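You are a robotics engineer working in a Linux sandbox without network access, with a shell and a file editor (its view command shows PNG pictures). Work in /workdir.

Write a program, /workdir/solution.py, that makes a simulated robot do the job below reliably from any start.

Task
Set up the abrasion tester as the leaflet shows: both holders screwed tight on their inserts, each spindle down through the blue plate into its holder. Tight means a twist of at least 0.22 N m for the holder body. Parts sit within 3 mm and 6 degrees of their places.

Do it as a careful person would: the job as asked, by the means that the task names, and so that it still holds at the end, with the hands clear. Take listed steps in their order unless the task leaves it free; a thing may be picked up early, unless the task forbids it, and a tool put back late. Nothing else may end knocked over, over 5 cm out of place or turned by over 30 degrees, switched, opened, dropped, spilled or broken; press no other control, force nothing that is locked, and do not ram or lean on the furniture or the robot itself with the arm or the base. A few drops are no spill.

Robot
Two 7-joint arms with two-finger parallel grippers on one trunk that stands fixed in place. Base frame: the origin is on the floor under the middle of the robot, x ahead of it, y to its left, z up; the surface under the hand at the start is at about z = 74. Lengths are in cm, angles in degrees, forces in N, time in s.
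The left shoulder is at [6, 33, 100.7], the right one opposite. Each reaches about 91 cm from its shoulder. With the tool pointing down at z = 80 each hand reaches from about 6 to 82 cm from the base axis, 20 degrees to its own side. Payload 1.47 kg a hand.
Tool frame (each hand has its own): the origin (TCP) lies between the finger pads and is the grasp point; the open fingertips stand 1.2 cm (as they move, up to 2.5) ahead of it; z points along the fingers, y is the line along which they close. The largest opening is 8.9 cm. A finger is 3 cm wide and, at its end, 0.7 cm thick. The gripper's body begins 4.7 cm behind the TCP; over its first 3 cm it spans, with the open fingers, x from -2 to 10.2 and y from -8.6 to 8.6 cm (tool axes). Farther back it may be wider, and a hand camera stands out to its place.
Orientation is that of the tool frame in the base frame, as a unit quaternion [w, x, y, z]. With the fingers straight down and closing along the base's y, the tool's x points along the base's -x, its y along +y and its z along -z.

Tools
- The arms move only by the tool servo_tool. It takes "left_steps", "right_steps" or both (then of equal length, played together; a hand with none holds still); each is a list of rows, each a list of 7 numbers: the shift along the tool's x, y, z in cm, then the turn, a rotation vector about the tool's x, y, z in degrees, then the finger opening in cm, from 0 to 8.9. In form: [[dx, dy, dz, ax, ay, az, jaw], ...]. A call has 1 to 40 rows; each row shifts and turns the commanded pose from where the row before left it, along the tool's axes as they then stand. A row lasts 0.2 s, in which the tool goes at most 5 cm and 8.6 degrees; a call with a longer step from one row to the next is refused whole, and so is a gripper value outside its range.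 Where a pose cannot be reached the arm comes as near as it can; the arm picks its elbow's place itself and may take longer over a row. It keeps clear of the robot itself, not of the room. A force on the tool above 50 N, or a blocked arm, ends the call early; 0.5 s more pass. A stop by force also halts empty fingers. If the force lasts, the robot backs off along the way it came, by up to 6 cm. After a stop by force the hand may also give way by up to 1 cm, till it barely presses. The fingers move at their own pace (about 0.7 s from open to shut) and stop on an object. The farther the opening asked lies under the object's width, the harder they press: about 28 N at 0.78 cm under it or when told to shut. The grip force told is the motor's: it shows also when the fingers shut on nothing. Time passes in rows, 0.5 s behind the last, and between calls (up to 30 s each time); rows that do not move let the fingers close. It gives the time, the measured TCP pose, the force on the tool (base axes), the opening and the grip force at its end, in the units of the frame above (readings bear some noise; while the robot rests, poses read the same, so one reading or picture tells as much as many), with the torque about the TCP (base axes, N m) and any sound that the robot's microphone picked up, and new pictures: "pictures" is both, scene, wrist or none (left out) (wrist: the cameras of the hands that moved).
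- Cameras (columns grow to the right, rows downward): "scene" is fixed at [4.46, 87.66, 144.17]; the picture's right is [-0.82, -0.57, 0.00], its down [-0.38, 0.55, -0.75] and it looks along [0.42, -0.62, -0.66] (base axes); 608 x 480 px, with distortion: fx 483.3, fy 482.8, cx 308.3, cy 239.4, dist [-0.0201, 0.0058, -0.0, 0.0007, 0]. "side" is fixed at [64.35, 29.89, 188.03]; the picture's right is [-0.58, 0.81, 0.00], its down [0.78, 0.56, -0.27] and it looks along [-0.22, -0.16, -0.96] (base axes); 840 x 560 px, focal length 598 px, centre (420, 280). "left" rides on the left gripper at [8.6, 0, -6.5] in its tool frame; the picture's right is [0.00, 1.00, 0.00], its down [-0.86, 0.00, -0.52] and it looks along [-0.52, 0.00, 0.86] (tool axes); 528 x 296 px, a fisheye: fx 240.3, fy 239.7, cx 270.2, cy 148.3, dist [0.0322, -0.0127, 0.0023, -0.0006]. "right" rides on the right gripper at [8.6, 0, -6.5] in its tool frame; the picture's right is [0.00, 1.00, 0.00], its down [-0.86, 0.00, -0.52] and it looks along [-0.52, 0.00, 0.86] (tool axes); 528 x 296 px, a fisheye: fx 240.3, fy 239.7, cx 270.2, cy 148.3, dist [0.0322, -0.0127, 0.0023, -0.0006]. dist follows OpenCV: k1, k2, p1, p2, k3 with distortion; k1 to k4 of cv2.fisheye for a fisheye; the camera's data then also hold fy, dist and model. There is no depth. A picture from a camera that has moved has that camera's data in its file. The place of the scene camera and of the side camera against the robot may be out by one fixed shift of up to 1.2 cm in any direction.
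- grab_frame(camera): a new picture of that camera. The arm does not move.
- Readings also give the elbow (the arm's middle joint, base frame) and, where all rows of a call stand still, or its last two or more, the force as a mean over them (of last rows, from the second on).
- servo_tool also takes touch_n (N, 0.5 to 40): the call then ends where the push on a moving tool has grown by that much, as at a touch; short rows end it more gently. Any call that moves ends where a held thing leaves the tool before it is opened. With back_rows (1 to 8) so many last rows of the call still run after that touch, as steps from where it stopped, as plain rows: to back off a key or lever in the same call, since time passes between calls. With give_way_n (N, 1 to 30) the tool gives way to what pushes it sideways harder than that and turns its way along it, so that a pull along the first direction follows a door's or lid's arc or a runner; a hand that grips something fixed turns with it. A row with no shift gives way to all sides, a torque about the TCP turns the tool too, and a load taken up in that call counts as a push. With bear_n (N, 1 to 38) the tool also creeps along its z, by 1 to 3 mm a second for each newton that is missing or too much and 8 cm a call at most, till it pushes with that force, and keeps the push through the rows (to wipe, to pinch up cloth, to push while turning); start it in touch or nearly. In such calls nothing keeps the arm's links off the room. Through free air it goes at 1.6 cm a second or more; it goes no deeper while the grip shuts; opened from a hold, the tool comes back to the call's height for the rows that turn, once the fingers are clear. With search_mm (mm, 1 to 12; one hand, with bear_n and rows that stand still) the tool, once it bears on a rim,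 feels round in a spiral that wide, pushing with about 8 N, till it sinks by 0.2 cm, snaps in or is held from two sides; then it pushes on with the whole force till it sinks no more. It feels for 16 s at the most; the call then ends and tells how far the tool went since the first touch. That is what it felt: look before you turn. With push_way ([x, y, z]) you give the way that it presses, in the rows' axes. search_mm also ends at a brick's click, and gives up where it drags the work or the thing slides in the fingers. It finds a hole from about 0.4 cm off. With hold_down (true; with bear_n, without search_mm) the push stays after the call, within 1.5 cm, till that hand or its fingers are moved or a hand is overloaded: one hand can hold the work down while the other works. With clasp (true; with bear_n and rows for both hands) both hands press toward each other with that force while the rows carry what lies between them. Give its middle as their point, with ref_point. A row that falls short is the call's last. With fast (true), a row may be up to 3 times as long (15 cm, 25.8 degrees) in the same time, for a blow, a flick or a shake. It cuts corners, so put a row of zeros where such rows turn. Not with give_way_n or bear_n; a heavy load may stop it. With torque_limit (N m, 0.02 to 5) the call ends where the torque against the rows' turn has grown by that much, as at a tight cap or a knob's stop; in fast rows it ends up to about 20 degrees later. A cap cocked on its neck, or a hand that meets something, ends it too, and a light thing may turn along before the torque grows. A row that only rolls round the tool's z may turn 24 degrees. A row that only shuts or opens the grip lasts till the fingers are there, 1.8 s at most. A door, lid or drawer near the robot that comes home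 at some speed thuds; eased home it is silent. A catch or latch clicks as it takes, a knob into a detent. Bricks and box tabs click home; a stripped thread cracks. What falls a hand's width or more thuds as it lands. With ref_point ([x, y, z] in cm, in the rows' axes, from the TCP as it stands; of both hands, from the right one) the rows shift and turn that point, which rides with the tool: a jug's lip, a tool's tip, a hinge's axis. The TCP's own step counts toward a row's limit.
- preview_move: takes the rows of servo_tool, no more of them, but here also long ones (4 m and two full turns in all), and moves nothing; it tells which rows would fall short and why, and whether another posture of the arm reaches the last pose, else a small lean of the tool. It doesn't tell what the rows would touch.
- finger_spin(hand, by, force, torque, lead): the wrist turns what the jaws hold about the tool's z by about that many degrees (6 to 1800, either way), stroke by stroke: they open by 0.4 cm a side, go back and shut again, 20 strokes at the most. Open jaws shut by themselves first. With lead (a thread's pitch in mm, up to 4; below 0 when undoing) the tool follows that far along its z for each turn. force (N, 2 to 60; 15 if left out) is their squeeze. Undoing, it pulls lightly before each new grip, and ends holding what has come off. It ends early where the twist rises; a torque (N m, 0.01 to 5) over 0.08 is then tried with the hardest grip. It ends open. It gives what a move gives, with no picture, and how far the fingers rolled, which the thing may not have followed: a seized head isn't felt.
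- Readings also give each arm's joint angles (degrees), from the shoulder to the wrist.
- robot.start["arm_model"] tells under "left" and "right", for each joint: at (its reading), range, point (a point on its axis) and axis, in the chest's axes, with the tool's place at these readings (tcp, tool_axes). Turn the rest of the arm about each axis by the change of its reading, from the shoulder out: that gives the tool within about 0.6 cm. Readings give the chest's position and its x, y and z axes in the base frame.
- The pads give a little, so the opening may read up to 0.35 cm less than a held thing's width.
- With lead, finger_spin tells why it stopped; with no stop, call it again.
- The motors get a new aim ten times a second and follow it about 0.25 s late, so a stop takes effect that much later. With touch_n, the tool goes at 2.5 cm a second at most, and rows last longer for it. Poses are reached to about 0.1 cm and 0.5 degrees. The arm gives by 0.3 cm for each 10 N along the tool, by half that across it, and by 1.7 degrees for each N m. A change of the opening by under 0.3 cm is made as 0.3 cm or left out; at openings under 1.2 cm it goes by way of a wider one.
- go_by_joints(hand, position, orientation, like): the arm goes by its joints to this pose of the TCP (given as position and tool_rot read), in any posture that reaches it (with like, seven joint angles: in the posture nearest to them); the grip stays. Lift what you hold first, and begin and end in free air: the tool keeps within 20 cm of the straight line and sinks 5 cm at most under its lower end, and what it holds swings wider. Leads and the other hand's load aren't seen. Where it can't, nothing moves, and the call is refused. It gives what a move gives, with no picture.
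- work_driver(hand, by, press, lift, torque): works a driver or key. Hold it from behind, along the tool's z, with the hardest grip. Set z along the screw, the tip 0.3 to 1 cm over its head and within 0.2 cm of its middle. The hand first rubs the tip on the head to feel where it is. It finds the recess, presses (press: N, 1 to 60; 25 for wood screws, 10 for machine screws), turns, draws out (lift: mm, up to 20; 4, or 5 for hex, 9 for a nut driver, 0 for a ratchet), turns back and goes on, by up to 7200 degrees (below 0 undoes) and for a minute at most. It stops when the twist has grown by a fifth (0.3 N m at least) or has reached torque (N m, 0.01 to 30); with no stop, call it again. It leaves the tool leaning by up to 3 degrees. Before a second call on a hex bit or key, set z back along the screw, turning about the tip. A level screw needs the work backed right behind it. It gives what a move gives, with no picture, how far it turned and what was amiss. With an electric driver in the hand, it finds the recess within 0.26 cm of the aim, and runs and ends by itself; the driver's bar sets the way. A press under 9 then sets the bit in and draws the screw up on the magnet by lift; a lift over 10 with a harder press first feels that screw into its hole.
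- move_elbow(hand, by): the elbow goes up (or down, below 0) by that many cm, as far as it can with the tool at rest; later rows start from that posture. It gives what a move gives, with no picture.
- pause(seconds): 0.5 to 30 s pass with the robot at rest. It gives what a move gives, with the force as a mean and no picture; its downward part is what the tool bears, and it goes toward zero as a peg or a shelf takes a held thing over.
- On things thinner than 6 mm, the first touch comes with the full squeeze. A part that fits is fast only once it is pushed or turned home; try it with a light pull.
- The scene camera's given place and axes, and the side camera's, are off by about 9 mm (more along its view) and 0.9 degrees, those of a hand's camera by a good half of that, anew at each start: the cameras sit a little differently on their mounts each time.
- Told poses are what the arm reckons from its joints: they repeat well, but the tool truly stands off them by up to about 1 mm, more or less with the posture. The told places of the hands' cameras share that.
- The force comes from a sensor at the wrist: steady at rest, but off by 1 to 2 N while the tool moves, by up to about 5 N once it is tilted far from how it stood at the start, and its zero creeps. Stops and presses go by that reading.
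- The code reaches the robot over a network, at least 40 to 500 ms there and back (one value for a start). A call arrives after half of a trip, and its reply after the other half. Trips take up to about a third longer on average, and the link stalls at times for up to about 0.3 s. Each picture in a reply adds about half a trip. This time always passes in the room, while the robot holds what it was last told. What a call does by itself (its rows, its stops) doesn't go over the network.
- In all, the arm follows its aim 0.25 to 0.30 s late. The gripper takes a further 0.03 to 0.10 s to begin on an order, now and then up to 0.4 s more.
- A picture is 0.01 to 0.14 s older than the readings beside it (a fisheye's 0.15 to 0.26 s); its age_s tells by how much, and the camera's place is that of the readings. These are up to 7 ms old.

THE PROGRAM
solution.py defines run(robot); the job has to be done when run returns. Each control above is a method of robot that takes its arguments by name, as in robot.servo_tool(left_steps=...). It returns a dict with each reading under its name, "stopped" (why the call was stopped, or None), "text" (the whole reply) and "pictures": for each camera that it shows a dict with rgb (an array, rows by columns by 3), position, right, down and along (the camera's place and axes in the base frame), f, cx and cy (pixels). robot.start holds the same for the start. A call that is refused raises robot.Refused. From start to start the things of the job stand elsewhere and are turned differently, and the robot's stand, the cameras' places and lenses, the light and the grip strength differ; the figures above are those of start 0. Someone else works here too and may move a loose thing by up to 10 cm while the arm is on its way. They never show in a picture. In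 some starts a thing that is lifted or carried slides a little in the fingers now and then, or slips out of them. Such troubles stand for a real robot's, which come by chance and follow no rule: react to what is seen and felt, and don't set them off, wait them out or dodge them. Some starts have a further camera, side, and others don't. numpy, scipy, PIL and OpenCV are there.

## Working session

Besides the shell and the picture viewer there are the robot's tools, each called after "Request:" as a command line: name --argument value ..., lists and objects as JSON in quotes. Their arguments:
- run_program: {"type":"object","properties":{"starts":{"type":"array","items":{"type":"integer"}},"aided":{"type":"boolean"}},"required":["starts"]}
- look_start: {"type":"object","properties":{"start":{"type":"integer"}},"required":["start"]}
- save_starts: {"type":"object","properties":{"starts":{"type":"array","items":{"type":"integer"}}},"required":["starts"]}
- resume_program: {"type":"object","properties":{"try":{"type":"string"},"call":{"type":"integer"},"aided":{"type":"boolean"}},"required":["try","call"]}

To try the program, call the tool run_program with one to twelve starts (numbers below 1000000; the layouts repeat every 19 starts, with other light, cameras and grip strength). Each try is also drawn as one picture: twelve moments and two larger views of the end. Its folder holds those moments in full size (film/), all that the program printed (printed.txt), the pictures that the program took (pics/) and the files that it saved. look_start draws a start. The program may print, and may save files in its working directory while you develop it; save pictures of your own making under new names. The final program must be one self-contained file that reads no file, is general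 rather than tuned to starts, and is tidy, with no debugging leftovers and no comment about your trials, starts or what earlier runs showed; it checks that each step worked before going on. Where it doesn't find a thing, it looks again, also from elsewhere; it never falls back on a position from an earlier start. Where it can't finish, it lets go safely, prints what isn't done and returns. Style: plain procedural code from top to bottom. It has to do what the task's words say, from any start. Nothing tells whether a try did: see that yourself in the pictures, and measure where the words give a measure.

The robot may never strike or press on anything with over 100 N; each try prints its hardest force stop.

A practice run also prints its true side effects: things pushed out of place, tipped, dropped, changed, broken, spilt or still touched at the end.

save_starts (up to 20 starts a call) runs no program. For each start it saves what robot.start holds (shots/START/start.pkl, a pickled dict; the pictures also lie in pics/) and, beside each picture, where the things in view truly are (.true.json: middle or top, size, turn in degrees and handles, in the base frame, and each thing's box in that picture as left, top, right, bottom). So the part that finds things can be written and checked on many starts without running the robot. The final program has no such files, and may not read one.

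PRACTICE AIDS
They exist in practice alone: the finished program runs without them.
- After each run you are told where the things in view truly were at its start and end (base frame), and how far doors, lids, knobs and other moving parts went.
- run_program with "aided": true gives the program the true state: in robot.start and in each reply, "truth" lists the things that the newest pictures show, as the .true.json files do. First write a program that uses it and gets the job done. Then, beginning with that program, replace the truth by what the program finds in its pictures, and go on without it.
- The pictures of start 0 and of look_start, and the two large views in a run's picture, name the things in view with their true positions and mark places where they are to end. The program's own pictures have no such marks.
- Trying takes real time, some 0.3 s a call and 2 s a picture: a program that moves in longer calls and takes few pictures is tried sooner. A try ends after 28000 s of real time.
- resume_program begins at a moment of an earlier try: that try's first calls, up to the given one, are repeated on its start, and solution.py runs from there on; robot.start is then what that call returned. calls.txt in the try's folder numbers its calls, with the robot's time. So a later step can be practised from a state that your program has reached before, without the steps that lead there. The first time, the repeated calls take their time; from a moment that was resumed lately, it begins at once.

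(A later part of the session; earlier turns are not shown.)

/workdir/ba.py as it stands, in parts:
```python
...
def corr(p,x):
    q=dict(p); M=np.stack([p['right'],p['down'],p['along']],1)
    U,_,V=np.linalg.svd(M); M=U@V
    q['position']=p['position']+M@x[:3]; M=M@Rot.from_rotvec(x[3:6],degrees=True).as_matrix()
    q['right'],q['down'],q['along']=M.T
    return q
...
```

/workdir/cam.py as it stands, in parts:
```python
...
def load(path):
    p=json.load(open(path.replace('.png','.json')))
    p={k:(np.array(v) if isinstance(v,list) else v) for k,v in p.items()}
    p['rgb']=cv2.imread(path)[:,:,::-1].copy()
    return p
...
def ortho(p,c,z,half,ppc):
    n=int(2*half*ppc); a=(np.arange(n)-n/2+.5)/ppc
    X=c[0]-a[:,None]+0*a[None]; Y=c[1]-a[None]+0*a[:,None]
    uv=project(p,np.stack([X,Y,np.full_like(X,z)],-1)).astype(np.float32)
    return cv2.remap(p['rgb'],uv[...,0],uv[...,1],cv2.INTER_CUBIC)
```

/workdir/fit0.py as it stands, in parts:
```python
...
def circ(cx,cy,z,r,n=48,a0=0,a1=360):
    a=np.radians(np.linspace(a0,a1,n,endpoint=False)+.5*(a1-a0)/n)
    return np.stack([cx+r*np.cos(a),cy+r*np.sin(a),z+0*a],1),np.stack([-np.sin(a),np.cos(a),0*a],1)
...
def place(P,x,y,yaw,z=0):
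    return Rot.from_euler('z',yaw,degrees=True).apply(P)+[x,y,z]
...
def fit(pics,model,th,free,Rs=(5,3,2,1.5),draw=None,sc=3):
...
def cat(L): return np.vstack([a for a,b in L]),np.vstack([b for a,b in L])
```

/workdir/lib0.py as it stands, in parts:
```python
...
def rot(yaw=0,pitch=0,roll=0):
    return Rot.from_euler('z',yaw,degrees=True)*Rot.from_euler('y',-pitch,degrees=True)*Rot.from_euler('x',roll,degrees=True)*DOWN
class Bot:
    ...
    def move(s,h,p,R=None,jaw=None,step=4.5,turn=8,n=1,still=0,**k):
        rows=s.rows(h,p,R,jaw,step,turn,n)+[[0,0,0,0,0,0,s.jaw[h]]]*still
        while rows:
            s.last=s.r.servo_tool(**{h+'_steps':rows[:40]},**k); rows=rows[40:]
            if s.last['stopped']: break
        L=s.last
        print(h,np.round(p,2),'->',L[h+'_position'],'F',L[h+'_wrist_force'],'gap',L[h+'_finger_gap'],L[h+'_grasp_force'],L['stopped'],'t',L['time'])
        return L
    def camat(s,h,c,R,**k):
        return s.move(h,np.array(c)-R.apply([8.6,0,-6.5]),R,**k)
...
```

View /workdir/v/a.png

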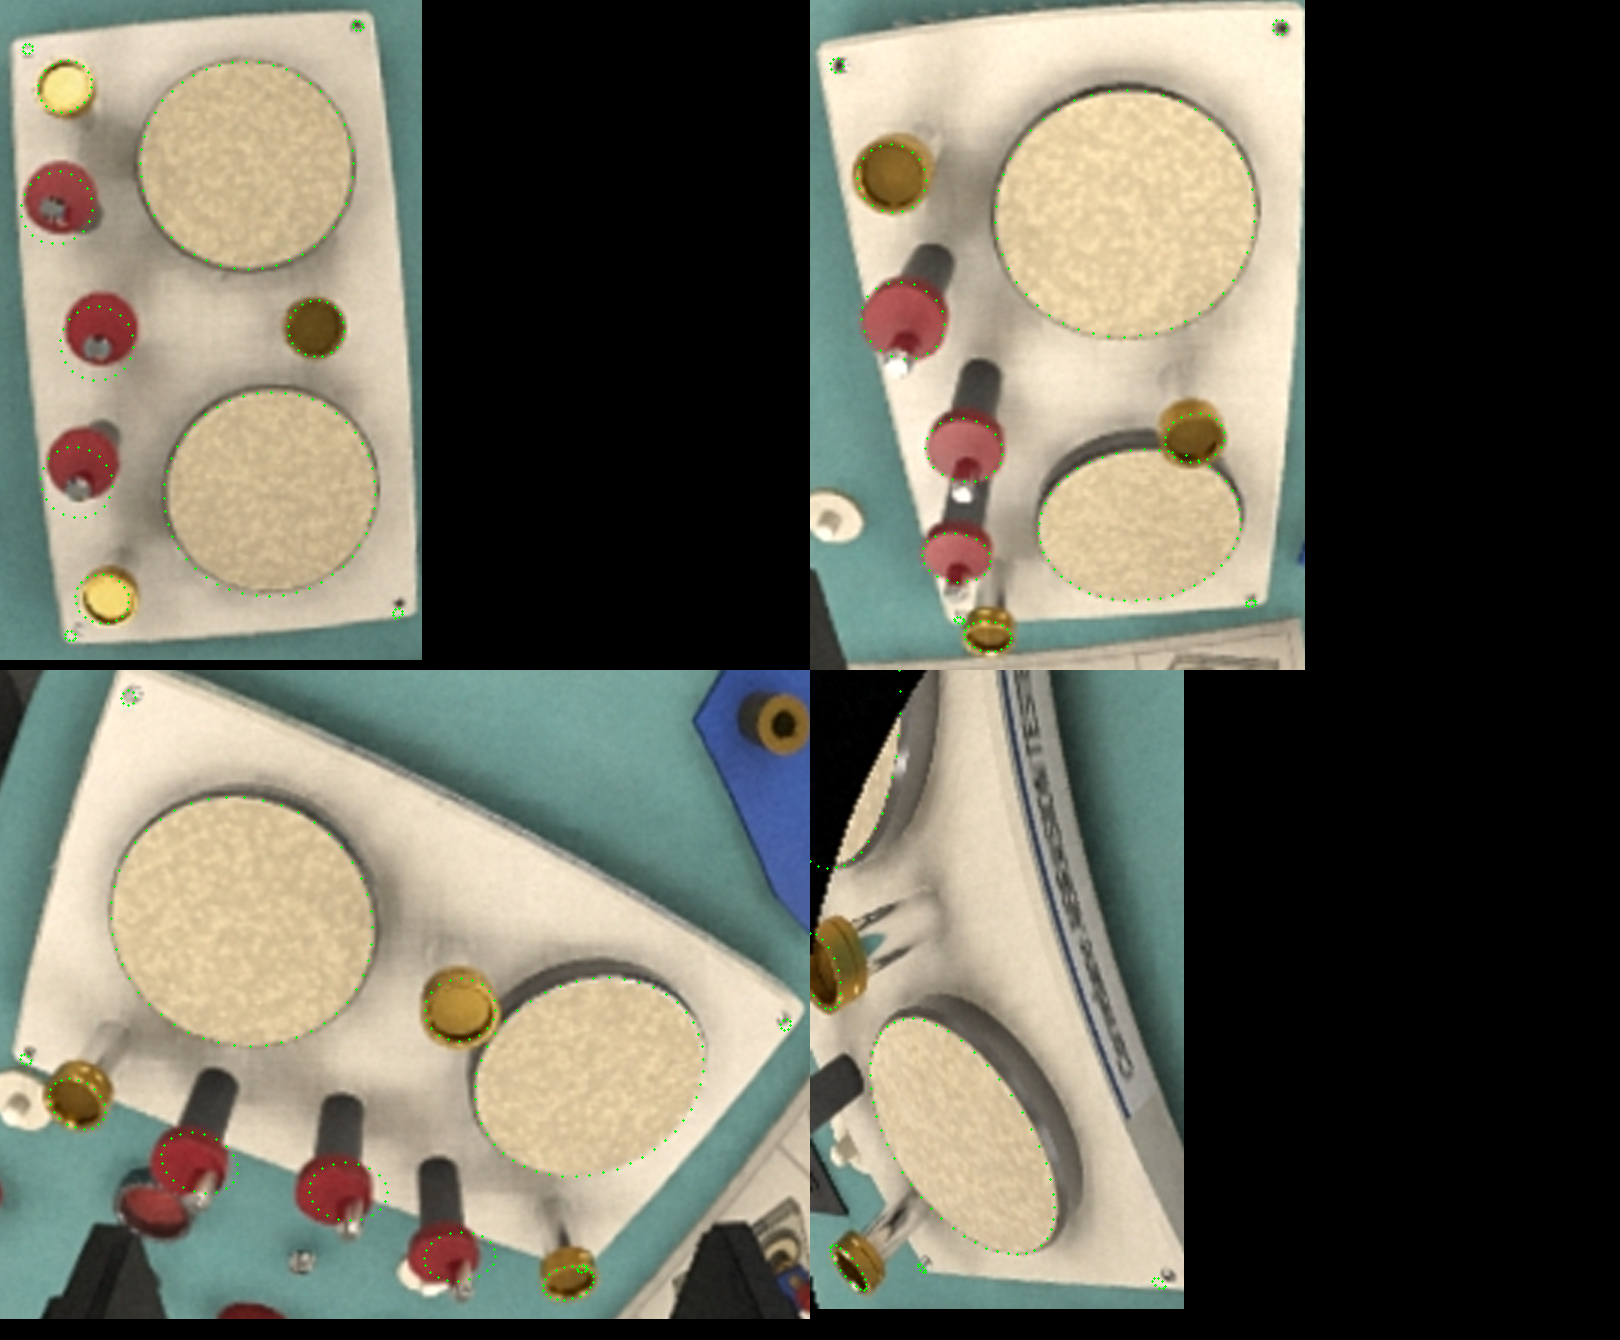

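```bash
cd /workdir; cat >> lib0.py <<'E'
class Rec:
    """records every call and reply"""
    def __init__(s,robot):
        s._r=robot; s.start=robot.start; s.Refused=robot.Refused; s._f=open('log.pkl','wb'); pickle.dump(('start',{},robot.start),s._f); s._f.flush()
    def __getattr__(s,name):
        f=getattr(s._r,name)
        def g(**k):
            r=f(**k); pickle.dump((name,k,r),s._f); s._f.flush(); return r
        return g
def readlog(d):
    out=[]
    with open(d+'/log.pkl','rb') as f:
        while True:
            try: out.append(pickle.load(f))
            except EOFError: return out
E
cat > solution.py <<'E'
import sys,os
sys.path.insert(0,'/workdir')
from lib0 import *
def run(robot):
    b=Bot(Rec(robot))
    def look(h,target,yaw,pitch,d):
        R=rot(yaw,pitch); along=R.apply([-.52,0,.86])
        L=b.camat(h,np.array(target)-along*d,R,still=4,pictures='wrist')
        print('   ',L[h+'_joint angles'])
    c=np.array([43,12,80.])
    b.move('right',[40,-45,105])
    for yaw,pitch,d in [(0,0,27),(0,-20,27),(45,0,25),(90,0,25),(90,-25,25),(135,0,25),(180,0,25),(225,0,25),(270,0,25),(180,0,25),(90,0,25),(0,0,25)]:
        look('left',c,yaw,pitch,d)
    for dy in (-7,0,7):
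        look('left',c+[3,dy,0],0,20,19)
    b.move('left',[45,45,100],rot(0))
    for yaw,pitch,d in [(0,0,24),(45,0,22),(90,0,22),(135,0,22),(180,0,22),(180,25,20),(90,0,22),(0,0,22)]:
        look('left',[62,49,75],yaw,pitch,d)
    b.move('left',[35,55,105],rot(0))
    for yaw,pitch,d in [(0,0,27),(0,-20,27),(-45,0,25),(-90,0,25),(-90,-25,25),(-135,0,25),(-180,0,25),(-225,0,25),(-270,0,25),(-180,0,25),(-90,0,25),(0,0,25)]:
        look('right',c,yaw,pitch,d)
    for j in (8.9,7,5,3,2,1,0,4.8,8.9):
        b.move('right',[40,-45,95],rot(0),jaw=j,still=6,pictures='wrist')
E
```

```text
(no output)
```

Request:
run_program --starts '[8]' --aided true

```text
start 8: the program ran to its end; ended at 139 s after 47 calls; force stops 0; side effects: none; picture: runs/004_start8/film.png
truly, at the start (base frame, cm): abrasion tester base middle [43.0, 12.0, 79.4], turned -90.0 degrees; guide plate middle [62.2, 48.9, 75.6], turned 179.0 degrees; steel ball middle [62.0, 8.2, 74.9], turned 44.0 degrees; steel ball middle [27.6, -17.0, 74.9], turned -174.0 degrees; steel ball middle [46.7, -20.9, 74.9], turned -89.0 degrees; clamp ring middle [35.1, 41.0, 74.7], turned 85.0 degrees; specimen cup middle [28.3, 22.7, 74.7], turned 94.0 degrees; pressing insert middle [28.6, 3.4, 74.9], turned -34.0 degrees; spindle middle [58.5, -23.2, 79.4], turned -90.0 degrees; loading weight middle [37.2, -9.9, 75.3], turned -66.0 degrees; clamp ring middle [37.3, 60.0, 74.7], turned 152.0 degrees; specimen cup middle [58.7, 0.2, 74.7], turned 129.0 degrees; pressing insert middle [40.4, -21.8, 74.9], turned 93.0 degrees; spindle middle [58.5, -27.8, 79.4], turned -90.0 degrees; loading weight middle [33.6, -17.9, 75.3], turned 170.0 degrees; holder body middle [48.1, -29.6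, 75.6], turned -24.0 degrees
truly, at the end (base frame, cm): abrasion tester base middle [43.0, 12.0, 79.4], turned -90.0 degrees; guide plate middle [62.2, 48.9, 75.6], turned 179.0 degrees; steel ball middle [62.0, 8.2, 74.9], turned 44.0 degrees; steel ball middle [27.6, -17.0, 74.9], turned -174.0 degrees; steel ball middle [46.7, -20.9, 74.9], turned -89.0 degrees; clamp ring middle [35.1, 41.0, 74.7], turned 85.0 degrees; specimen cup middle [28.3, 22.7, 74.7], turned 94.0 degrees; pressing insert middle [28.6, 3.4, 74.9], turned -34.0 degrees; spindle middle [58.5, -23.2, 79.4], turned -90.0 degrees; loading weight middle [37.2, -9.9, 75.3], turned -66.0 degrees; clamp ring middle [37.3, 60.0, 74.7], turned 152.0 degrees; specimen cup middle [58.7, 0.2, 74.7], turned 129.0 degrees; pressing insert middle [40.4, -21.8, 74.9], turned 93.0 degrees; spindle middle [58.5, -27.8, 79.4], turned -90.0 degrees; loading weight middle [33.6, -17.9, 75.3], turned 170.0 degrees; holder body middle [48.1, -29.6, 75.6], turned -24.0 degrees
.62, 11.96, 96.68] F [-0.3, 0.2, -0.2] gap 8.88 0.0 None t 79.7
    [93.5, 20.6, -45.3, 97.1, 15.6, 68.8, -135.6]
right [43.61 12.   97.57] -> [43.66, 11.95, 97.62] F [-0.4, 1.1, -0.3] gap 8.88 0.1 None t 82.0
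    [64.0, 42.0, -35.7, 60.6, 34.1, 100.6, -146.2]
right [39.89 15.11 95.  ] -> [39.86, 15.19, 95.03] F [0.0, 0.2, -0.1] gap 8.88 0.1 None t 85.1
    [94.0, 33.5, -52.1, 87.2, 27.2, 72.6, -96.8]
right [43.  16.4 95. ] -> [43.05, 16.35, 94.91] F [-0.2, 0.2, -0.2] gap 8.88 0.1 None t 88.1
    [90.0, 42.4, -56.1, 77.3, 34.7, 78.2, -55.9]
right [43.    9.65 95.45] -> [42.93, 9.61, 95.42] F [0.5, 0.8, -0.1] gap 8.88 0.0 None t 90.6
    [101.8, 15.9, -62.5, 114.6, 45.4, 48.7, -75.6]
right [46.11 15.11 95.  ] -> [46.13, 15.11, 95.04] F [-0.3, 0.2, -0.1] gap 8.88 0.1 None t 93.8
    [87.2, 47.0, -60.8, 73.2, 40.0, 81.7, -15.4]
right [47.4 12.  95. ] -> [47.38, 12.0, 94.95] F [-0.3, 0.5, 0.0] gap 8.88 0.1 None t 96.7
    [90.5, 49.7, -70.2, 77.7, 46.1, 83.7, 22.8]
right [46.11  8.89 95.  ] -> [46.15, 8.9, 95.03] F [0.0, 0.5, 0.1] gap 8.88 0.0 None t 99.7
    [98.9, 50.6, -79.8, 87.9, 50.3, 83.4, 62.3]
right [43.   7.6 95. ] -> [42.94, 7.65, 95.01] F [0.0, 0.5, -0.3] gap 8.88 0.0 None t 102.6
    [108.1, 55.5, -89.8, 95.6, 55.5, 86.5, 103.2]
right [47.4 12.  95. ] -> [47.43, 11.97, 94.99] F [-0.2, 0.5, -0.2] gap 8.88 0.1 None t 106.7
    [90.4, 49.7, -70.1, 77.5, 46.1, 83.8, 23.3]
right [43.  16.4 95. ] -> [43.05, 16.34, 95.03] F [0.1, 0.5, -0.1] gap 8.88 0.0 None t 110.9
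    [89.7, 42.0, -55.8, 77.4, 34.7, 78.1, -56.1]
right [38.6 12.  95. ] -> [38.6, 12.02, 95.02] F [0.0, 0.7, -0.2] gap 8.88 0.1 None t 115.0
    [91.6, 22.5, -44.3, 97.6, 16.9, 66.6, -137.3]
right [ 40 -45  95] -> [40.0, -45.08, 95.0] F [-0.4, 0.4, -0.1] gap 8.88 0.0 None t 119.8
right [ 40 -45  95] -> [39.97, -44.99, 95.02] F [-0.4, 0.4, -0.1] gap 7.0 0.0 None t 122.1
right [ 40 -45  95] -> [39.97, -44.99, 95.02] F [-0.5, 0.6, 0.0] gap 4.99 0.1 None t 124.5
right [ 40 -45  95] -> [40.09, -45.04, 95.01] F [-0.1, 0.3, -0.1] gap 3.0 0.1 None t 126.9
right [ 40 -45  95] -> [39.95, -44.99, 94.99] F [-0.2, 0.3, -0.1] gap 1.99 0.1 None t 129.3
right [ 40 -45  95] -> [39.96, -44.99, 94.99] F [0.0, 0.4, 0.0] gap 1.0 0.1 None t 131.6
right [ 40 -45  95] -> [40.1, -45.02, 95.0] F [-0.2, 0.0, -0.2] gap 0.0 17.9 None t 134.0
right [ 40 -45  95] -> [39.95, -44.96, 94.99] F [-0.1, 0.3, -0.4] gap 4.8 0.1 None t 136.3
right [ 40 -45  95] -> [39.98, -45.03, 94.99] F [0.1, 0.1, -0.2] gap 8.83 0.1 None t 138.7
```

```bash
cd /workdir; python3 - <<'E'
from lib0 import *
np.set_printoptions(suppress=True,linewidth=200)
L=readlog('runs/004_start8')
def fk(am,q):
    R=Rot.identity(); t=np.zeros(3)
    for a,p,d in zip(am['axis'],am['point'],np.array(q)-am['at']):
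        r=Rot.from_rotvec(np.array(a)/np.linalg.norm(a)*d,degrees=True); t=t+R.apply(p-r.apply(p)); R=R*r
    return R.apply(am['tcp'])+t+[0,0,100.7]
for i,(n,k,r) in enumerate(L):
    for h in ('left','right'):
        if h in r['pictures']:
            p=r['pictures'][h]; q=r[h+'_tool_rot']; R=Rot.from_quat([*q[1:],q[0]])
            M=np.stack([p['right'],p['down'],p['along']],1)
            t=np.radians(31.13); N=np.array([[0,1,0],[-np.cos(t),0,-np.sin(t)],[-np.sin(t),0,np.cos(t)]]).T
            Rc=Rot.from_matrix(M@N.T)
            print(i,h,R.inv().apply(p['position']-r[h+'_position']).round(2),Rc.inv().apply(p['position']-r[h+'_position']).round(2),(R.inv()*Rc).as_rotvec(degrees=True).round(2),(fk(L[0][2]['arm_model'][h],r[h+'_joint angles'])-r[h+'_position']).round(2),q)
E
```

```text
0 left [ 8.6   0.   -6.41] [ 8.59  0.03 -6.42] [-0.1  -0.06 -0.11] [0.01 0.03 0.02] [0.0, 0.001, 1.0, 0.0]
0 right [ 8.71 -0.01 -6.37] [ 8.7   0.02 -6.39] [-0.13 -0.09 -0.12] [ 0.04 -0.04 -0.01] [-0.001, 0.001, 1.0, -0.001]
2 left [ 8.6   0.   -6.42] [ 8.59  0.01 -6.43] [-0.11 -0.07  0.01] [ 0.01  0.04 -0.01] [0.0, 0.0, 1.0, 0.0]
3 left [ 8.6   0.01 -6.44] [ 8.59  0.03 -6.46] [-0.11 -0.08 -0.1 ] [-0.05  0.01 -0.01] [-0.174, 0.002, 0.985, 0.001]
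4 left [ 8.6  -0.01 -6.45] [ 8.58 -0.   -6.47] [ 0.03 -0.15 -0.1 ] [0.02 0.05 0.  ] [0.0, -0.383, 0.924, -0.002]
5 left [ 8.59 -0.01 -6.41] [ 8.58 -0.02 -6.42] [ 0.16 -0.1  -0.06] [-0.05  0.02 -0.01] [0.001, 0.708, -0.706, -0.001]
6 left [ 8.58 -0.04 -6.43] [ 8.56 -0.05 -6.44] [ 0.1  -0.12 -0.05] [ 0.02  0.02 -0.01] [-0.15, -0.69, 0.691, -0.152]
7 left [ 8.61 -0.05 -6.4 ] [ 8.61 -0.06 -6.4 ] [0.07 0.03 0.02] [-0.01 -0.01  0.02] [-0.001, 0.924, -0.383, 0.001]
8 left [ 8.66 -0.   -6.43] [ 8.67 -0.01 -6.41] [ 0.18  0.13 -0.07] [ 0.02 -0.03  0.05] [0.003, 1.0, 0.0, -0.001]
9 left [ 8.67  0.01 -6.39] [ 8.68  0.01 -6.37] [ 0.05  0.14 -0.07] [-0.06 -0.03 -0.06] [-0.003, 0.924, 0.382, -0.002]
10 left [ 8.64  0.03 -6.4 ] [ 8.64  0.05 -6.4 ] [-0.09  0.02 -0.1 ] [ 0.03  0.05 -0.03] [0.001, 0.707, 0.707, 0.0]
11 left [ 8.65 -0.03 -6.41] [ 8.65 -0.04 -6.4 ] [ 0.11  0.06 -0.04] [-0.    0.    0.04] [0.0, 1.0, 0.0, -0.001]
12 left [ 8.61 -0.04 -6.4 ] [ 8.6  -0.05 -6.41] [ 0.08 -0.08 -0.01] [-0.04 -0.03 -0.02] [-0.001, 0.709, -0.705, 0.001]
13 left [ 8.63 -0.01 -6.43] [ 8.62  0.01 -6.44] [-0.05 -0.06 -0.12] [-0.01  0.04 -0.01] [0.0, 0.002, 1.0, 0.0]
14 left [ 8.63  0.07 -6.4 ] [ 8.62  0.07 -6.41] [-0.05 -0.06  0.01] [-0.02  0.07 -0.07] [0.176, 0.0, 0.984, 0.0]
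15 left [ 8.64 -0.   -6.42] [ 8.63  0.01 -6.43] [-0.03 -0.07 -0.07] [0.03 0.01 0.03] [0.173, -0.001, 0.985, -0.001]
16 left [ 8.64 -0.   -6.39] [ 8.63  0.02 -6.4 ] [-0.06 -0.06 -0.07] [0.02 0.02 0.01] [0.173, -0.001, 0.985, -0.001]
18 left [ 8.58  0.03 -6.41] [ 8.57  0.05 -6.42] [-0.13 -0.07 -0.04] [-0.02  0.05 -0.02] [0.001, -0.001, 1.0, 0.0]
19 left [ 8.57  0.01 -6.42] [ 8.55  0.01 -6.44] [-0.02 -0.14  0.02] [ 0.03 -0.01  0.01] [-0.002, -0.383, 0.924, 0.0]
20 left [ 8.61 -0.01 -6.42] [ 8.6  -0.03 -6.43] [ 0.13 -0.09 -0.01] [-0.01  0.09  0.02] [0.001, 0.707, -0.707, -0.001]
21 left [ 8.6  -0.04 -6.39] [ 8.6  -0.04 -6.39] [ 0.17  0.05 -0.12] [ 0.    0.07 -0.02] [-0.001, 0.924, -0.383, -0.001]
22 left [ 8.62 -0.04 -6.4 ] [ 8.63 -0.06 -6.39] [ 0.16  0.11 -0.02] [0.01 0.1  0.01] [0.002, 1.0, 0.0, 0.001]
23 left [ 8.68 -0.03 -6.44] [ 8.69 -0.04 -6.42] [ 0.11  0.14 -0.01] [0.02 0.03 0.05] [-0.001, 0.986, 0.001, -0.168]
24 left [ 8.61 -0.03 -6.37] [ 8.6  -0.03 -6.39] [ 0.08 -0.13 -0.04] [0.02 0.08 0.01] [-0.001, 0.707, -0.707, -0.001]
25 left [ 8.58  0.04 -6.38] [ 8.58  0.06 -6.39] [-0.13 -0.05 -0.02] [ 0.04 -0.01 -0.03] [0.002, -0.001, 1.0, -0.002]
27 right [ 8.71  0.02 -6.39] [ 8.7   0.05 -6.4 ] [-0.12 -0.05 -0.09] [0.01 0.03 0.06] [0.0, 0.001, 1.0, -0.001]
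28 right [ 8.69  0.06 -6.32] [ 8.68  0.08 -6.34] [-0.09 -0.12 -0.09] [ 0.01 -0.01  0.01] [-0.174, 0.001, 0.985, -0.001]
29 right [ 8.71 -0.05 -6.37] [ 8.71 -0.04 -6.38] [-0.06 -0.04 -0.05] [-0.01 -0.01  0.04] [0.0, 0.381, 0.924, 0.001]
30 right [ 8.66 -0.11 -6.38] [ 8.66 -0.1  -6.38] [-0.08  0.03 -0.03] [-0.05  0.02 -0.  ] [0.001, 0.707, 0.708, 0.0]
31 right [ 8.6  -0.09 -6.35] [ 8.61 -0.07 -6.34] [-0.12  0.06 -0.02] [ 0.07 -0.04  0.04] [-0.155, 0.69, 0.689, 0.155]
32 right [ 8.59 -0.09 -6.37] [ 8.6  -0.09 -6.36] [ 0.08  0.04 -0.02] [-0.02  0.    0.01] [0.002, 0.924, 0.383, 0.001]
33 right [ 8.55 -0.04 -6.39] [ 8.57 -0.05 -6.38] [0.09 0.11 0.01] [ 0.05 -0.05  0.03] [0.002, 1.0, 0.001, -0.002]
34 right [ 8.55  0.05 -6.39] [ 8.56  0.04 -6.39] [ 0.16  0.04 -0.02] [-0.03  0.03 -0.05] [-0.003, 0.923, -0.385, -0.002]
35 right [ 8.6   0.08 -6.38] [ 8.59  0.08 -6.39] [-0.01 -0.09  0.  ] [ 0.   -0.   -0.01] [-0.001, 0.71, -0.705, 0.002]
36 right [ 8.55 -0.03 -6.37] [ 8.56 -0.03 -6.36] [ 0.14  0.07 -0.1 ] [-0.02  0.06  0.03] [0.003, 1.0, -0.004, -0.002]
37 right [ 8.66 -0.08 -6.37] [ 8.67 -0.07 -6.36] [-0.03  0.07 -0.1 ] [ 0.03 -0.02  0.04] [-0.002, 0.706, 0.708, 0.001]
38 right [ 8.71  0.03 -6.37] [ 8.7   0.04 -6.38] [-0.12 -0.08 -0.01] [ 0.05 -0.02 -0.  ] [0.001, -0.001, 1.0, 0.001]
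39 right [ 8.72  0.06 -6.39] [ 8.72  0.06 -6.4 ] [-0.05 -0.05  0.  ] [ 0.02 -0.04  0.03] [-0.001, -0.001, 1.0, 0.0]
40 right [ 8.72  0.04 -6.37] [ 8.72  0.04 -6.38] [-0.04 -0.06 -0.01] [-0.01 -0.   -0.03] [-0.001, -0.001, 1.0, 0.0]
41 right [ 8.72  0.04 -6.37] [ 8.72  0.04 -6.38] [-0.04 -0.06 -0.01] [-0.01 -0.   -0.03] [-0.001, -0.001, 1.0, 0.0]
42 right [ 8.72  0.04 -6.37] [ 8.72  0.05 -6.38] [-0.07 -0.03  0.03] [ 0.02 -0.03  0.01] [0.003, 0.003, 1.0, 0.002]
43 right [ 8.71  0.04 -6.4 ] [ 8.7   0.04 -6.41] [-0.08 -0.1   0.01] [0.02 0.   0.05] [0.001, -0.001, 1.0, -0.004]
44 right [ 8.72  0.02 -6.4 ] [ 8.72  0.03 -6.41] [-0.06 -0.06 -0.  ] [-0.03 -0.02 -0.  ] [-0.001, -0.001, 1.0, 0.0]
45 right [ 8.75  0.05 -6.38] [ 8.75  0.06 -6.39] [-0.05 -0.06 -0.02] [-0.03  0.02 -0.02] [-0.001, -0.001, 1.0, 0.0]
46 right [ 8.75  0.05 -6.38] [ 8.74  0.06 -6.39] [-0.11 -0.08  0.02] [ 0.02 -0.03  0.06] [0.0, 0.003, 1.0, 0.0]
47 right [ 8.7   0.03 -6.38] [ 8.69  0.05 -6.39] [-0.13 -0.07 -0.02] [0.04 0.01 0.02] [0.0, -0.001, 1.0, 0.0]
```

```bash
cd /workdir; cat > m2.py <<'E'
from fit0 import *
from lib0 import readlog
import pickle
L=readlog('runs/004_start8')
def pics_of(h,idx,use_tcp=False):
    out=[]
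    for i in idx:
        r=L[i][2]; p=dict(r['pictures'][h])
        if use_tcp:
            q=r[h+'_tool_rot']; R=Rot.from_quat([*q[1:],q[0]]); t=np.radians(31.13)
            p['position']=r[h+'_position']+R.apply([8.62,0,-6.4]); p['right'],p['down'],p['along']=R.apply([[0,1,0],[-np.cos(t),0,-np.sin(t)],[-np.sin(t),0,np.cos(t)]])
        out.append(p)
    return out
def discs(t,q):
    P,T=cat([circ(s*t['dx'],t['dy'],t['dz'],t['dr'],64) for s in (-1,1)]); return place(P,t['x'],t['y'],t['yaw']),place(T,0,0,t['yaw'])
C=['c%d'%i for i in range(6)]
if __name__=='__main__':
  for h,idx in (('left',range(2,17)),('right',range(27,39))):
    for u in (0,1):
        pics=pics_of(h,idx,u)
        th=dict(x=43,y=12,yaw=-90,dx=7.75,dy=-2.1,dz=78.8,dr=4.95,**{c:0 for c in C})
        th=fit(pics,discs,th,['x','y','dz']+C[:3],Rs=(10,8,5))
        th=fit(pics,discs,th,['x','y','dz','yaw','dx','dr']+C,Rs=(4,3,2,1.5),draw='v/a.png' if (h,u)==('left',0) else None,sc=2)
        pickle.dump(th,open(f'th8_{h}{u}.pkl','wb'))
E
python3 m2.py
```

```text
med 0.489 1813 {'x': 43.127, 'y': 12.053, 'dz': 78.777, 'c0': -0.431, 'c1': -0.04, 'c2': 1.185}
med 0.263 1466 {'x': 43.133, 'y': 12.027, 'dz': 78.861, 'yaw': -89.957, 'dx': 7.768, 'dr': 4.94, 'c0': -0.437, 'c1': 0.229, 'c2': 1.067, 'c3': 0.502, 'c4': 0.029, 'c5': -0.283}
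med 0.532 1818 {'x': 43.065, 'y': 12.001, 'dz': 78.889, 'c0': -0.438, 'c1': 0.02, 'c2': 1.065}
med 0.282 1422 {'x': 43.062, 'y': 11.976, 'dz': 78.948, 'yaw': -90.051, 'dx': 7.8, 'dr': 4.965, 'c0': -0.404, 'c1': 0.259, 'c2': 0.895, 'c3': 0.477, 'c4': -0.061, 'c5': -0.263}
med 0.467 1429 {'x': 43.006, 'y': 12.013, 'dz': 78.797, 'c0': -0.308, 'c1': -0.232, 'c2': 0.666}
med 0.215 1129 {'x': 43.039, 'y': 12.015, 'dz': 78.783, 'yaw': -90.576, 'dx': 7.619, 'dr': 4.846, 'c0': -0.252, 'c1': 0.125, 'c2': 1.028, 'c3': 0.766, 'c4': -0.167, 'c5': 0.767}
med 0.476 1440 {'x': 43.067, 'y': 11.942, 'dz': 78.907, 'c0': -0.301, 'c1': -0.192, 'c2': 0.601}
med 0.205 1111 {'x': 43.049, 'y': 11.959, 'dz': 78.862, 'yaw': -88.504, 'dx': 7.843, 'dr': 4.992, 'c0': -0.71, 'c1': 0.198, 'c2': 0.264, 'c3': 0.815, 'c4': 0.879, 'c5': -1.062}
```

View /workdir/v/a.png

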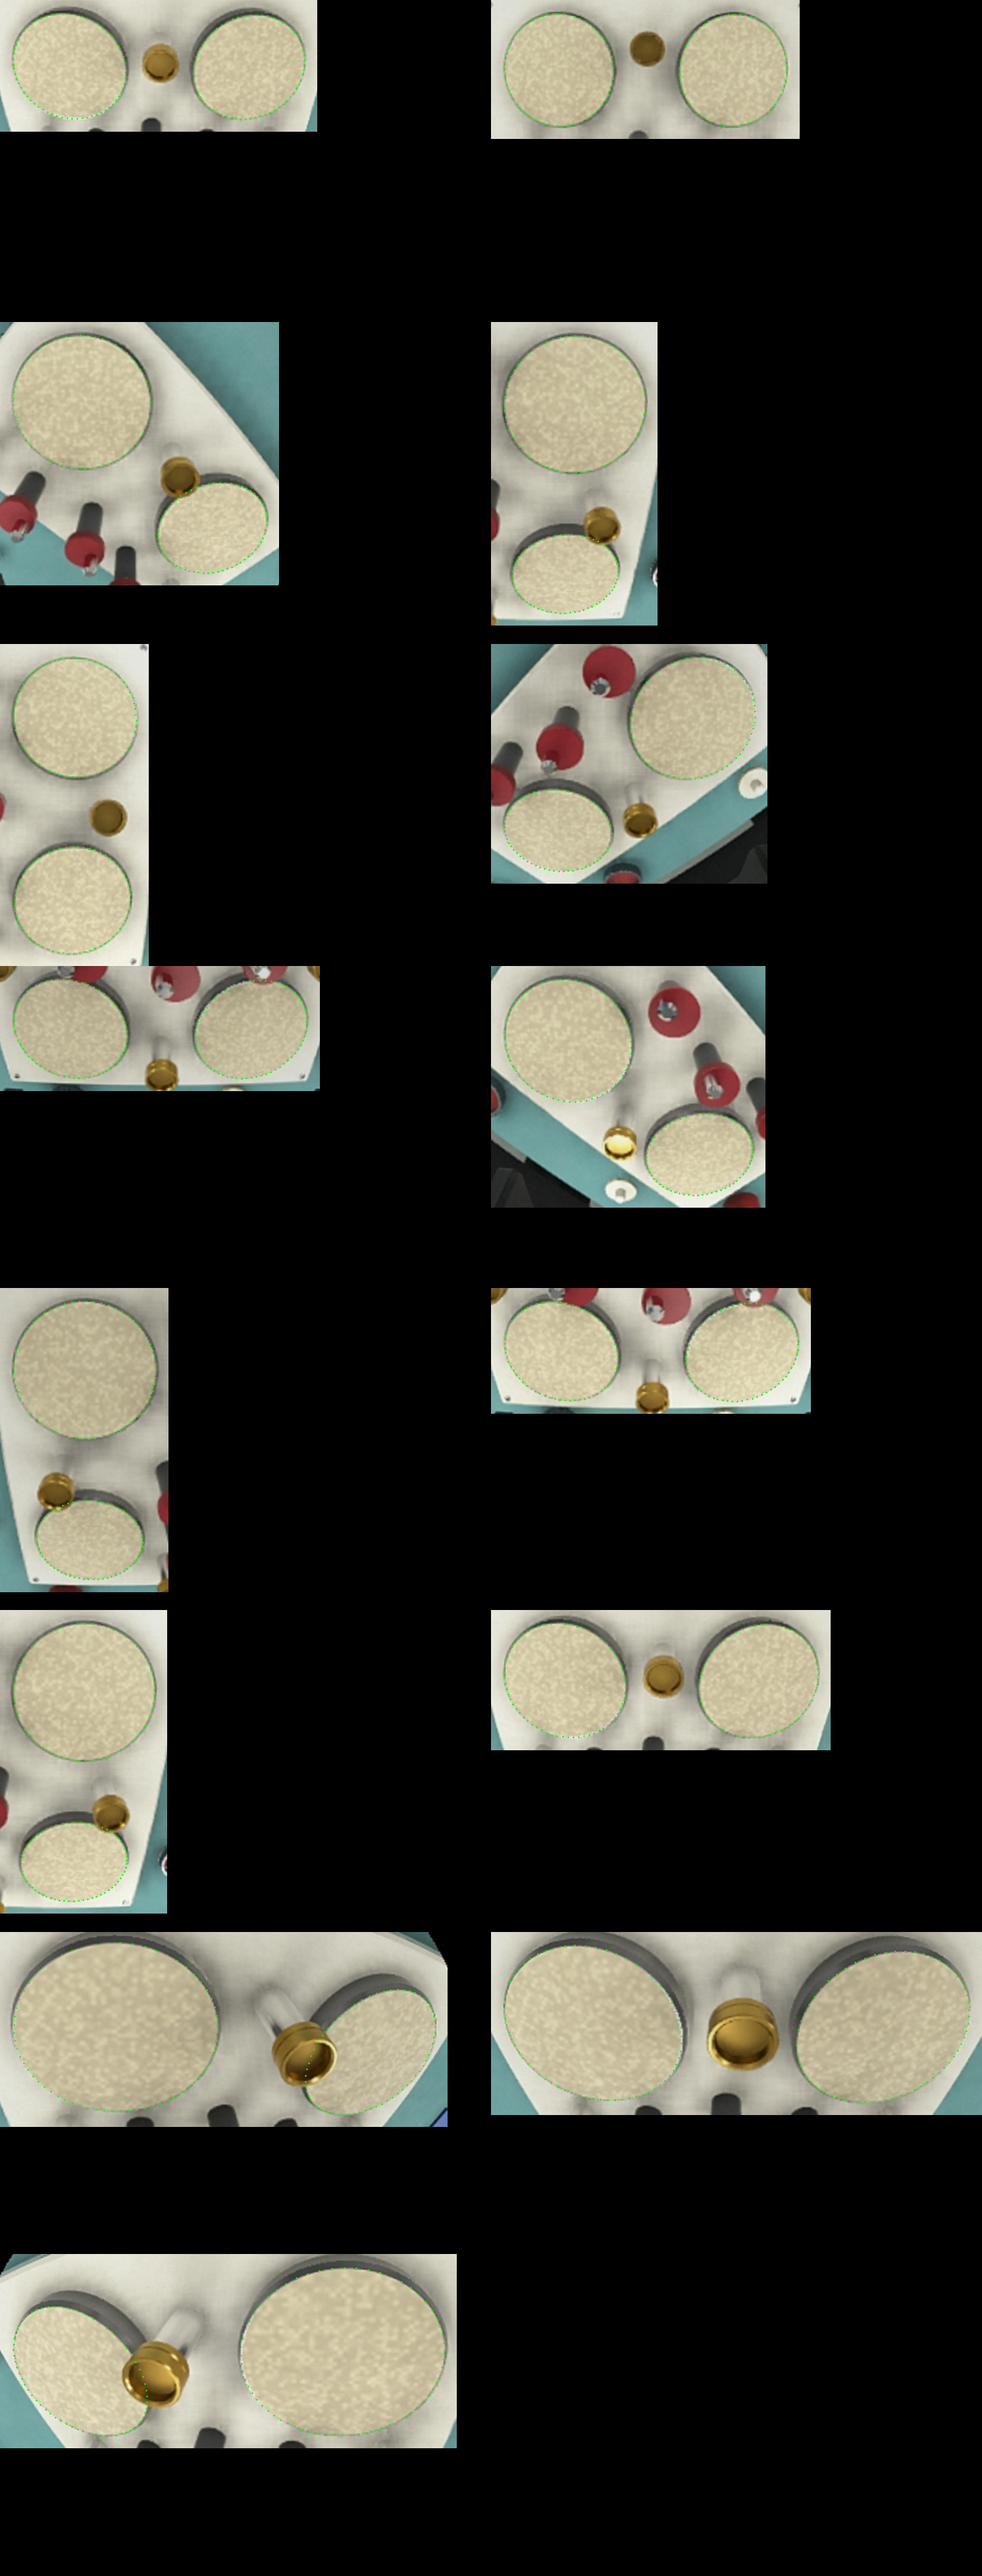

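```bash
cd /workdir; cat > m3.py <<'E'
from m2 import *
th=pickle.load(open('th8_left0.pkl','rb')); x=np.array([th[c] for c in C])
P=[corr(p,x) for p in pics_of('left',(18,20,22))]
def grid(im,ppc,half):
    im=im.copy(); n=im.shape[0]
    for k in range(-14,15,2):
        v=int(n/2+k*ppc); c=(255,255,0)
        cv2.line(im,(v,0),(v,8),c); cv2.line(im,(0,v),(8,v),c); cv2.putText(im,str(-k),(v-6,20),0,.35,c); cv2.putText(im,str(-k),(10,v+4),0,.35,c)
    return im
cv2.imwrite('v/a.png',np.hstack([grid(ortho(p,(62.2,48.9),74.5,14,30),30,14)[:,200:-200] for p in P])[:,:,::-1])
ims=[cv2.resize(L[i][2]['pictures']['right']['rgb'][165:296,110:430],None,fx=2.5,fy=2.5,interpolation=cv2.INTER_CUBIC) for i in (39,41,43,45)]
cv2.imwrite('v/b.png',(255*(np.vstack([np.hstack(ims[:2]),np.hstack(ims[2:])])[:,:,::-1]/255.)**.6).astype(np.uint8))
E
python3 m3.py
```

```text
(no output)
```

View /workdir/v/a.png

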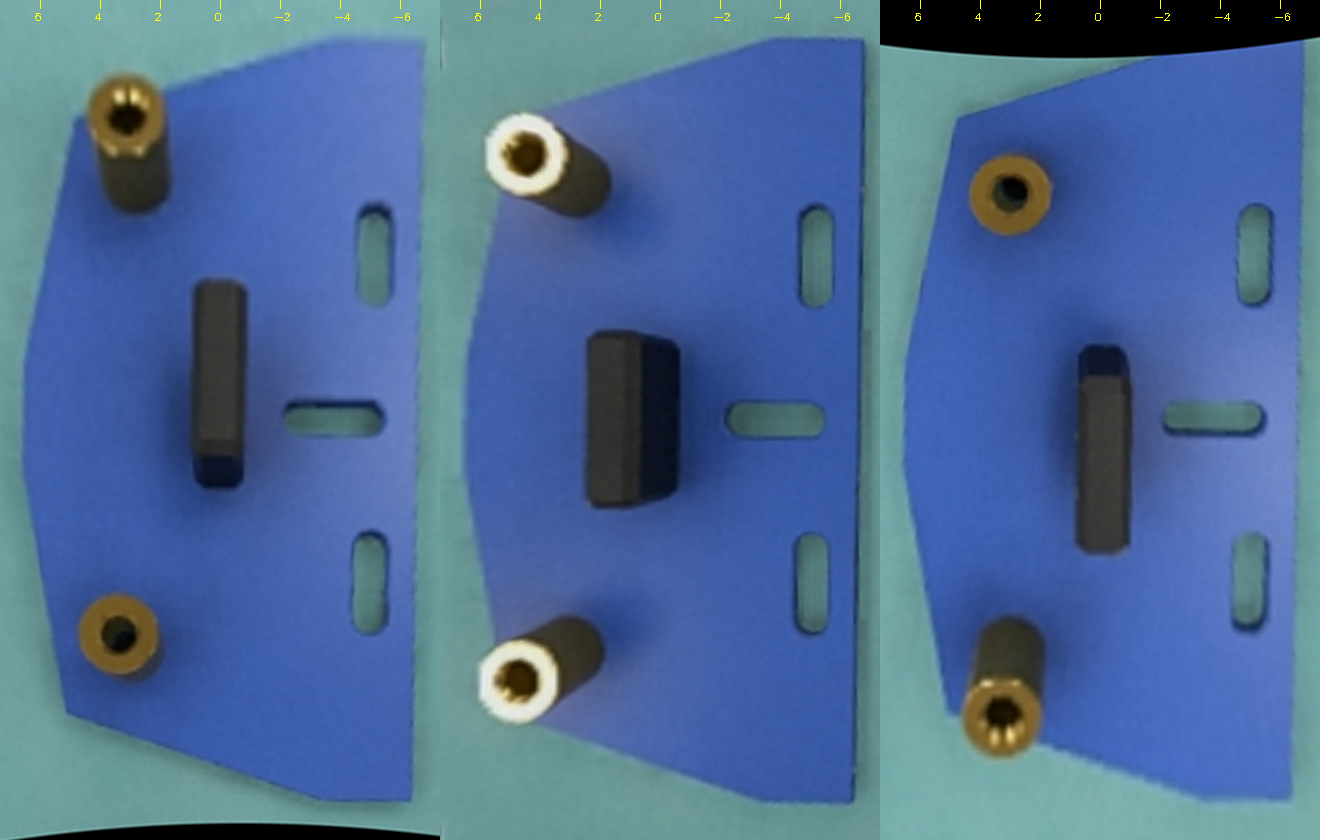

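View /workdir/v/b.png

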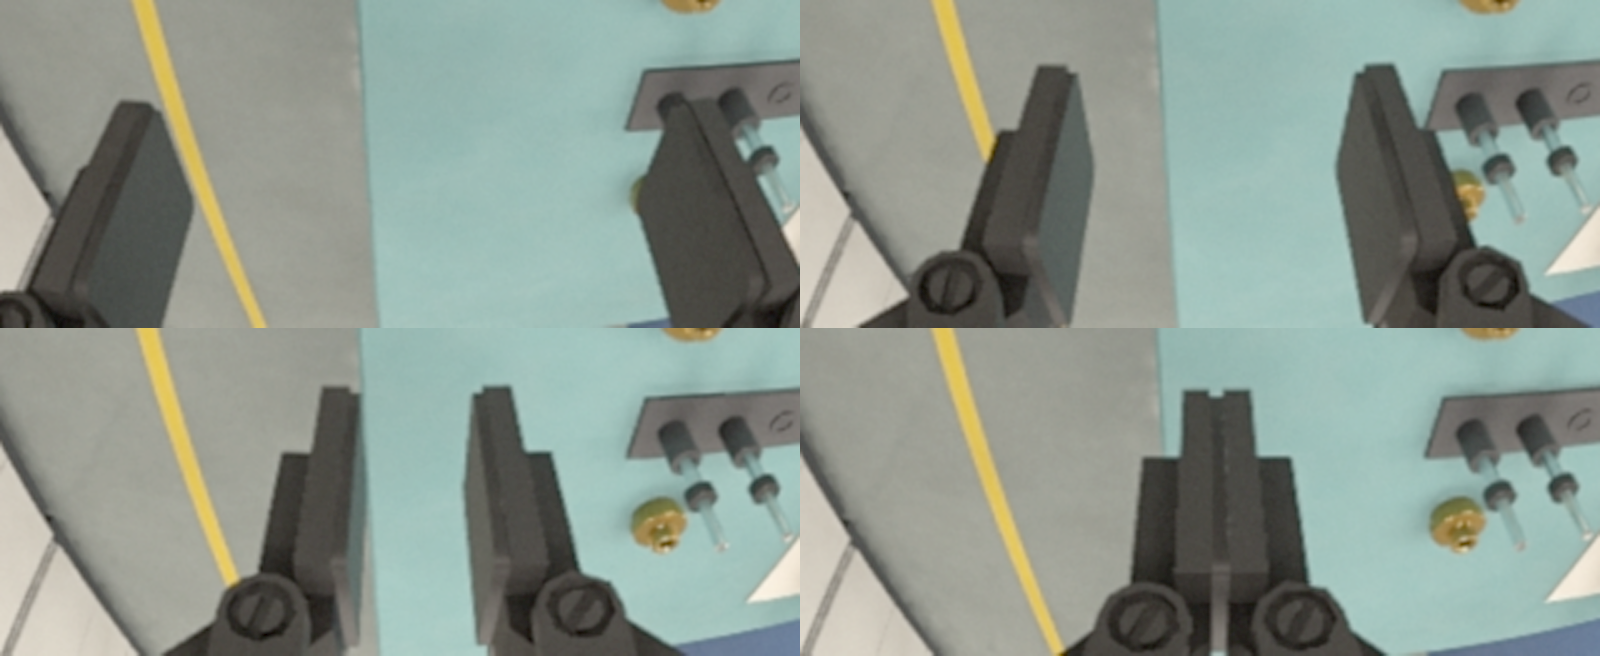

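```bash
cd /workdir; cat > m4.py <<'E'
from m2 import *
def slot(cx,cy,z,l,r,vert):
    if not vert: return [seg((cx-l,cy+s*r,z),(cx+l,cy+s*r,z),6) for s in(-1,1)]+[circ(cx+l,cy,z,r,5,-90,90),circ(cx-l,cy,z,r,5,90,270)]
    return [seg((cx+s*r,cy-l,z),(cx+s*r,cy+l,z),6) for s in(-1,1)]+[circ(cx,cy+l,z,r,5,0,180),circ(cx,cy-l,z,r,5,180,360)]
def plate(t,q):
    z=t['pz']; V=[(t['a'],t['b']),(t['a'],t['c']),(t['d'],t['e']),(t['f'],t['g'])]; V=V+[(-a,b) for a,b in V[::-1]]
    L=[seg((*V[i],z),(*V[(i+1)%8],z),int(n)) for i,n in enumerate([3,9,8,4,8,9,3,24])]
    for s in(-1,1): L+=slot(s*t['slx'],t['sly'],z,t['sll'],t['slr'],0)+[circ(s*t['ux'],t['uy'],t['uz'],t['ur'],20)]
    L+=slot(0,t['sly2'],z,t['sll'],t['slr'],1)
    P,T=cat(L); return place(P,t['px'],t['py'],t['pyaw']),place(T,0,0,t['pyaw'])
def base(t,q):
    L=[]
    for s in (-1,1):
        L+=[circ(s*t['dx'],t['dy'],t['dz'],t['dr']), circ(s*t['bx'],t['by'],t['bz'],t['br'],20), circ(s*t['rx']+t['ro'],t['ry'],t['rz'],t['rr'],20)]
        for u in (-1,1): L+=[circ(s*t['sx'],u*t['sy']+t['so'],t['sz'],t['sr'],8)]
    L+=[circ(0,t['by2'],t['bz'],t['br'],20),circ(t['ro'],t['ry2'],t['rz'],t['rr'],20)]
    P,T=cat(L); return place(P,t['x'],t['y'],t['yaw']),place(T,0,0,t['yaw'])
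def both(t,q): return base(t,q) if q['position'][1]<35 else plate(t,q)
if __name__=='__main__':
    th=pickle.load(open('th8_left0.pkl','rb'))
    th.update(bx=11.8,by=5.4,by2=-4.3,bz=82.9,br=1.3,rx=5.5,ro=.5,ry=6,ry2=4.65,rz=82.6,rr=1.5,sx=14.7,sy=8.2,so=0,sz=77.4,sr=.27,
      px=62.2,py=48.9,pyaw=179,pz=74.5,a=12.7,b=6.6,c=3.5,d=9.9,e=-4.9,f=1.7,g=-6.5,slx=5.5,sly=5.1,sly2=3.75,sll=1.1,slr=.6,ux=7.8,uy=-3,uz=77,ur=1.2)
    pb=pics_of('left',[0]+list(range(2,17))); pp=pics_of('left',range(18,26))
    th=fit(pb,base,th,'bx by by2 bz rx ro ry ry2 rz sx sy so sz'.split(),Rs=(6,4,3))
    th=fit(pp,plate,th,'px py pyaw pz a c d e f g slx sly sly2 ux uy uz'.split(),Rs=(6,4,3))
    th=fit(pb+pp,both,th,[k for k in th if k not in('b','dy')],Rs=(2.5,2,1.5))
    fit([pb[i] for i in (1,6,14)]+[pp[5]],both,th,[],Rs=(),draw='v/a.png',sc=2)
    pickle.dump(th,open('th8.pkl','wb'))
E
time python3 m4.py
```

```text
med 0.359 3058 {'bx': 11.338, 'by': 5.524, 'by2': -4.087, 'bz': 82.409, 'rx': 5.469, 'ro': 0.704, 'ry': 5.865, 'ry2': 4.567, 'rz': 83.066, 'sx': 14.785, 'sy': 8.272, 'so': -0.126, 'sz': 77.496}
med 0.262 1209 {'px': 62.271, 'py': 48.874, 'pyaw': 179.142, 'pz': 74.492, 'a': 12.748, 'c': 3.616, 'd': 9.958, 'e': -4.981, 'f': 1.788, 'g': -6.578, 'slx': 5.47, 'sly': 5.049, 'sly2': 3.823, 'ux': 7.748, 'uy': -2.895, 'uz': 76.605}
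med 0.231 3418 {'x': 43.132, 'y': 12.021, 'yaw': -89.967, 'dx': 7.769, 'dz': 78.816, 'dr': 4.94, 'c0': -0.474, 'c1': 0.168, 'c2': 1.089, 'c3': 0.412, 'c4': 0.102, 'c5': -0.287, 'bx': 11.189, 'by': 5.554, 'by2': -4.092, 'bz': 82.406, 'br': 1.246, 'rx': 5.481, 'ro': 0.697, 'ry': 5.876, 'ry2': 4.578, 'rz': 83.046, 'rr': 1.476, 'sx': 14.767, 'sy': 8.276, 'so': -0.097, 'sz': 77.413, 'sr': 0.307, 'px': 62.269, 'py': 48.87, 'pyaw': 179.202, 'pz': 74.437, 'a': 12.77, 'c': 3.604, 'd': 9.962, 'e': -4.999, 'f': 1.786, 'g': -6.594, 'slx': 5.47, 'sly': 5.039, 'sly2': 3.814, 'sll': 1.121, 'slr': 0.615, 'ux': 7.761, 'uy': -2.891, 'uz': 76.568, 'ur': 1.181}
real	0m29.087s
user	0m35.654s
sys	0m0.161s
```

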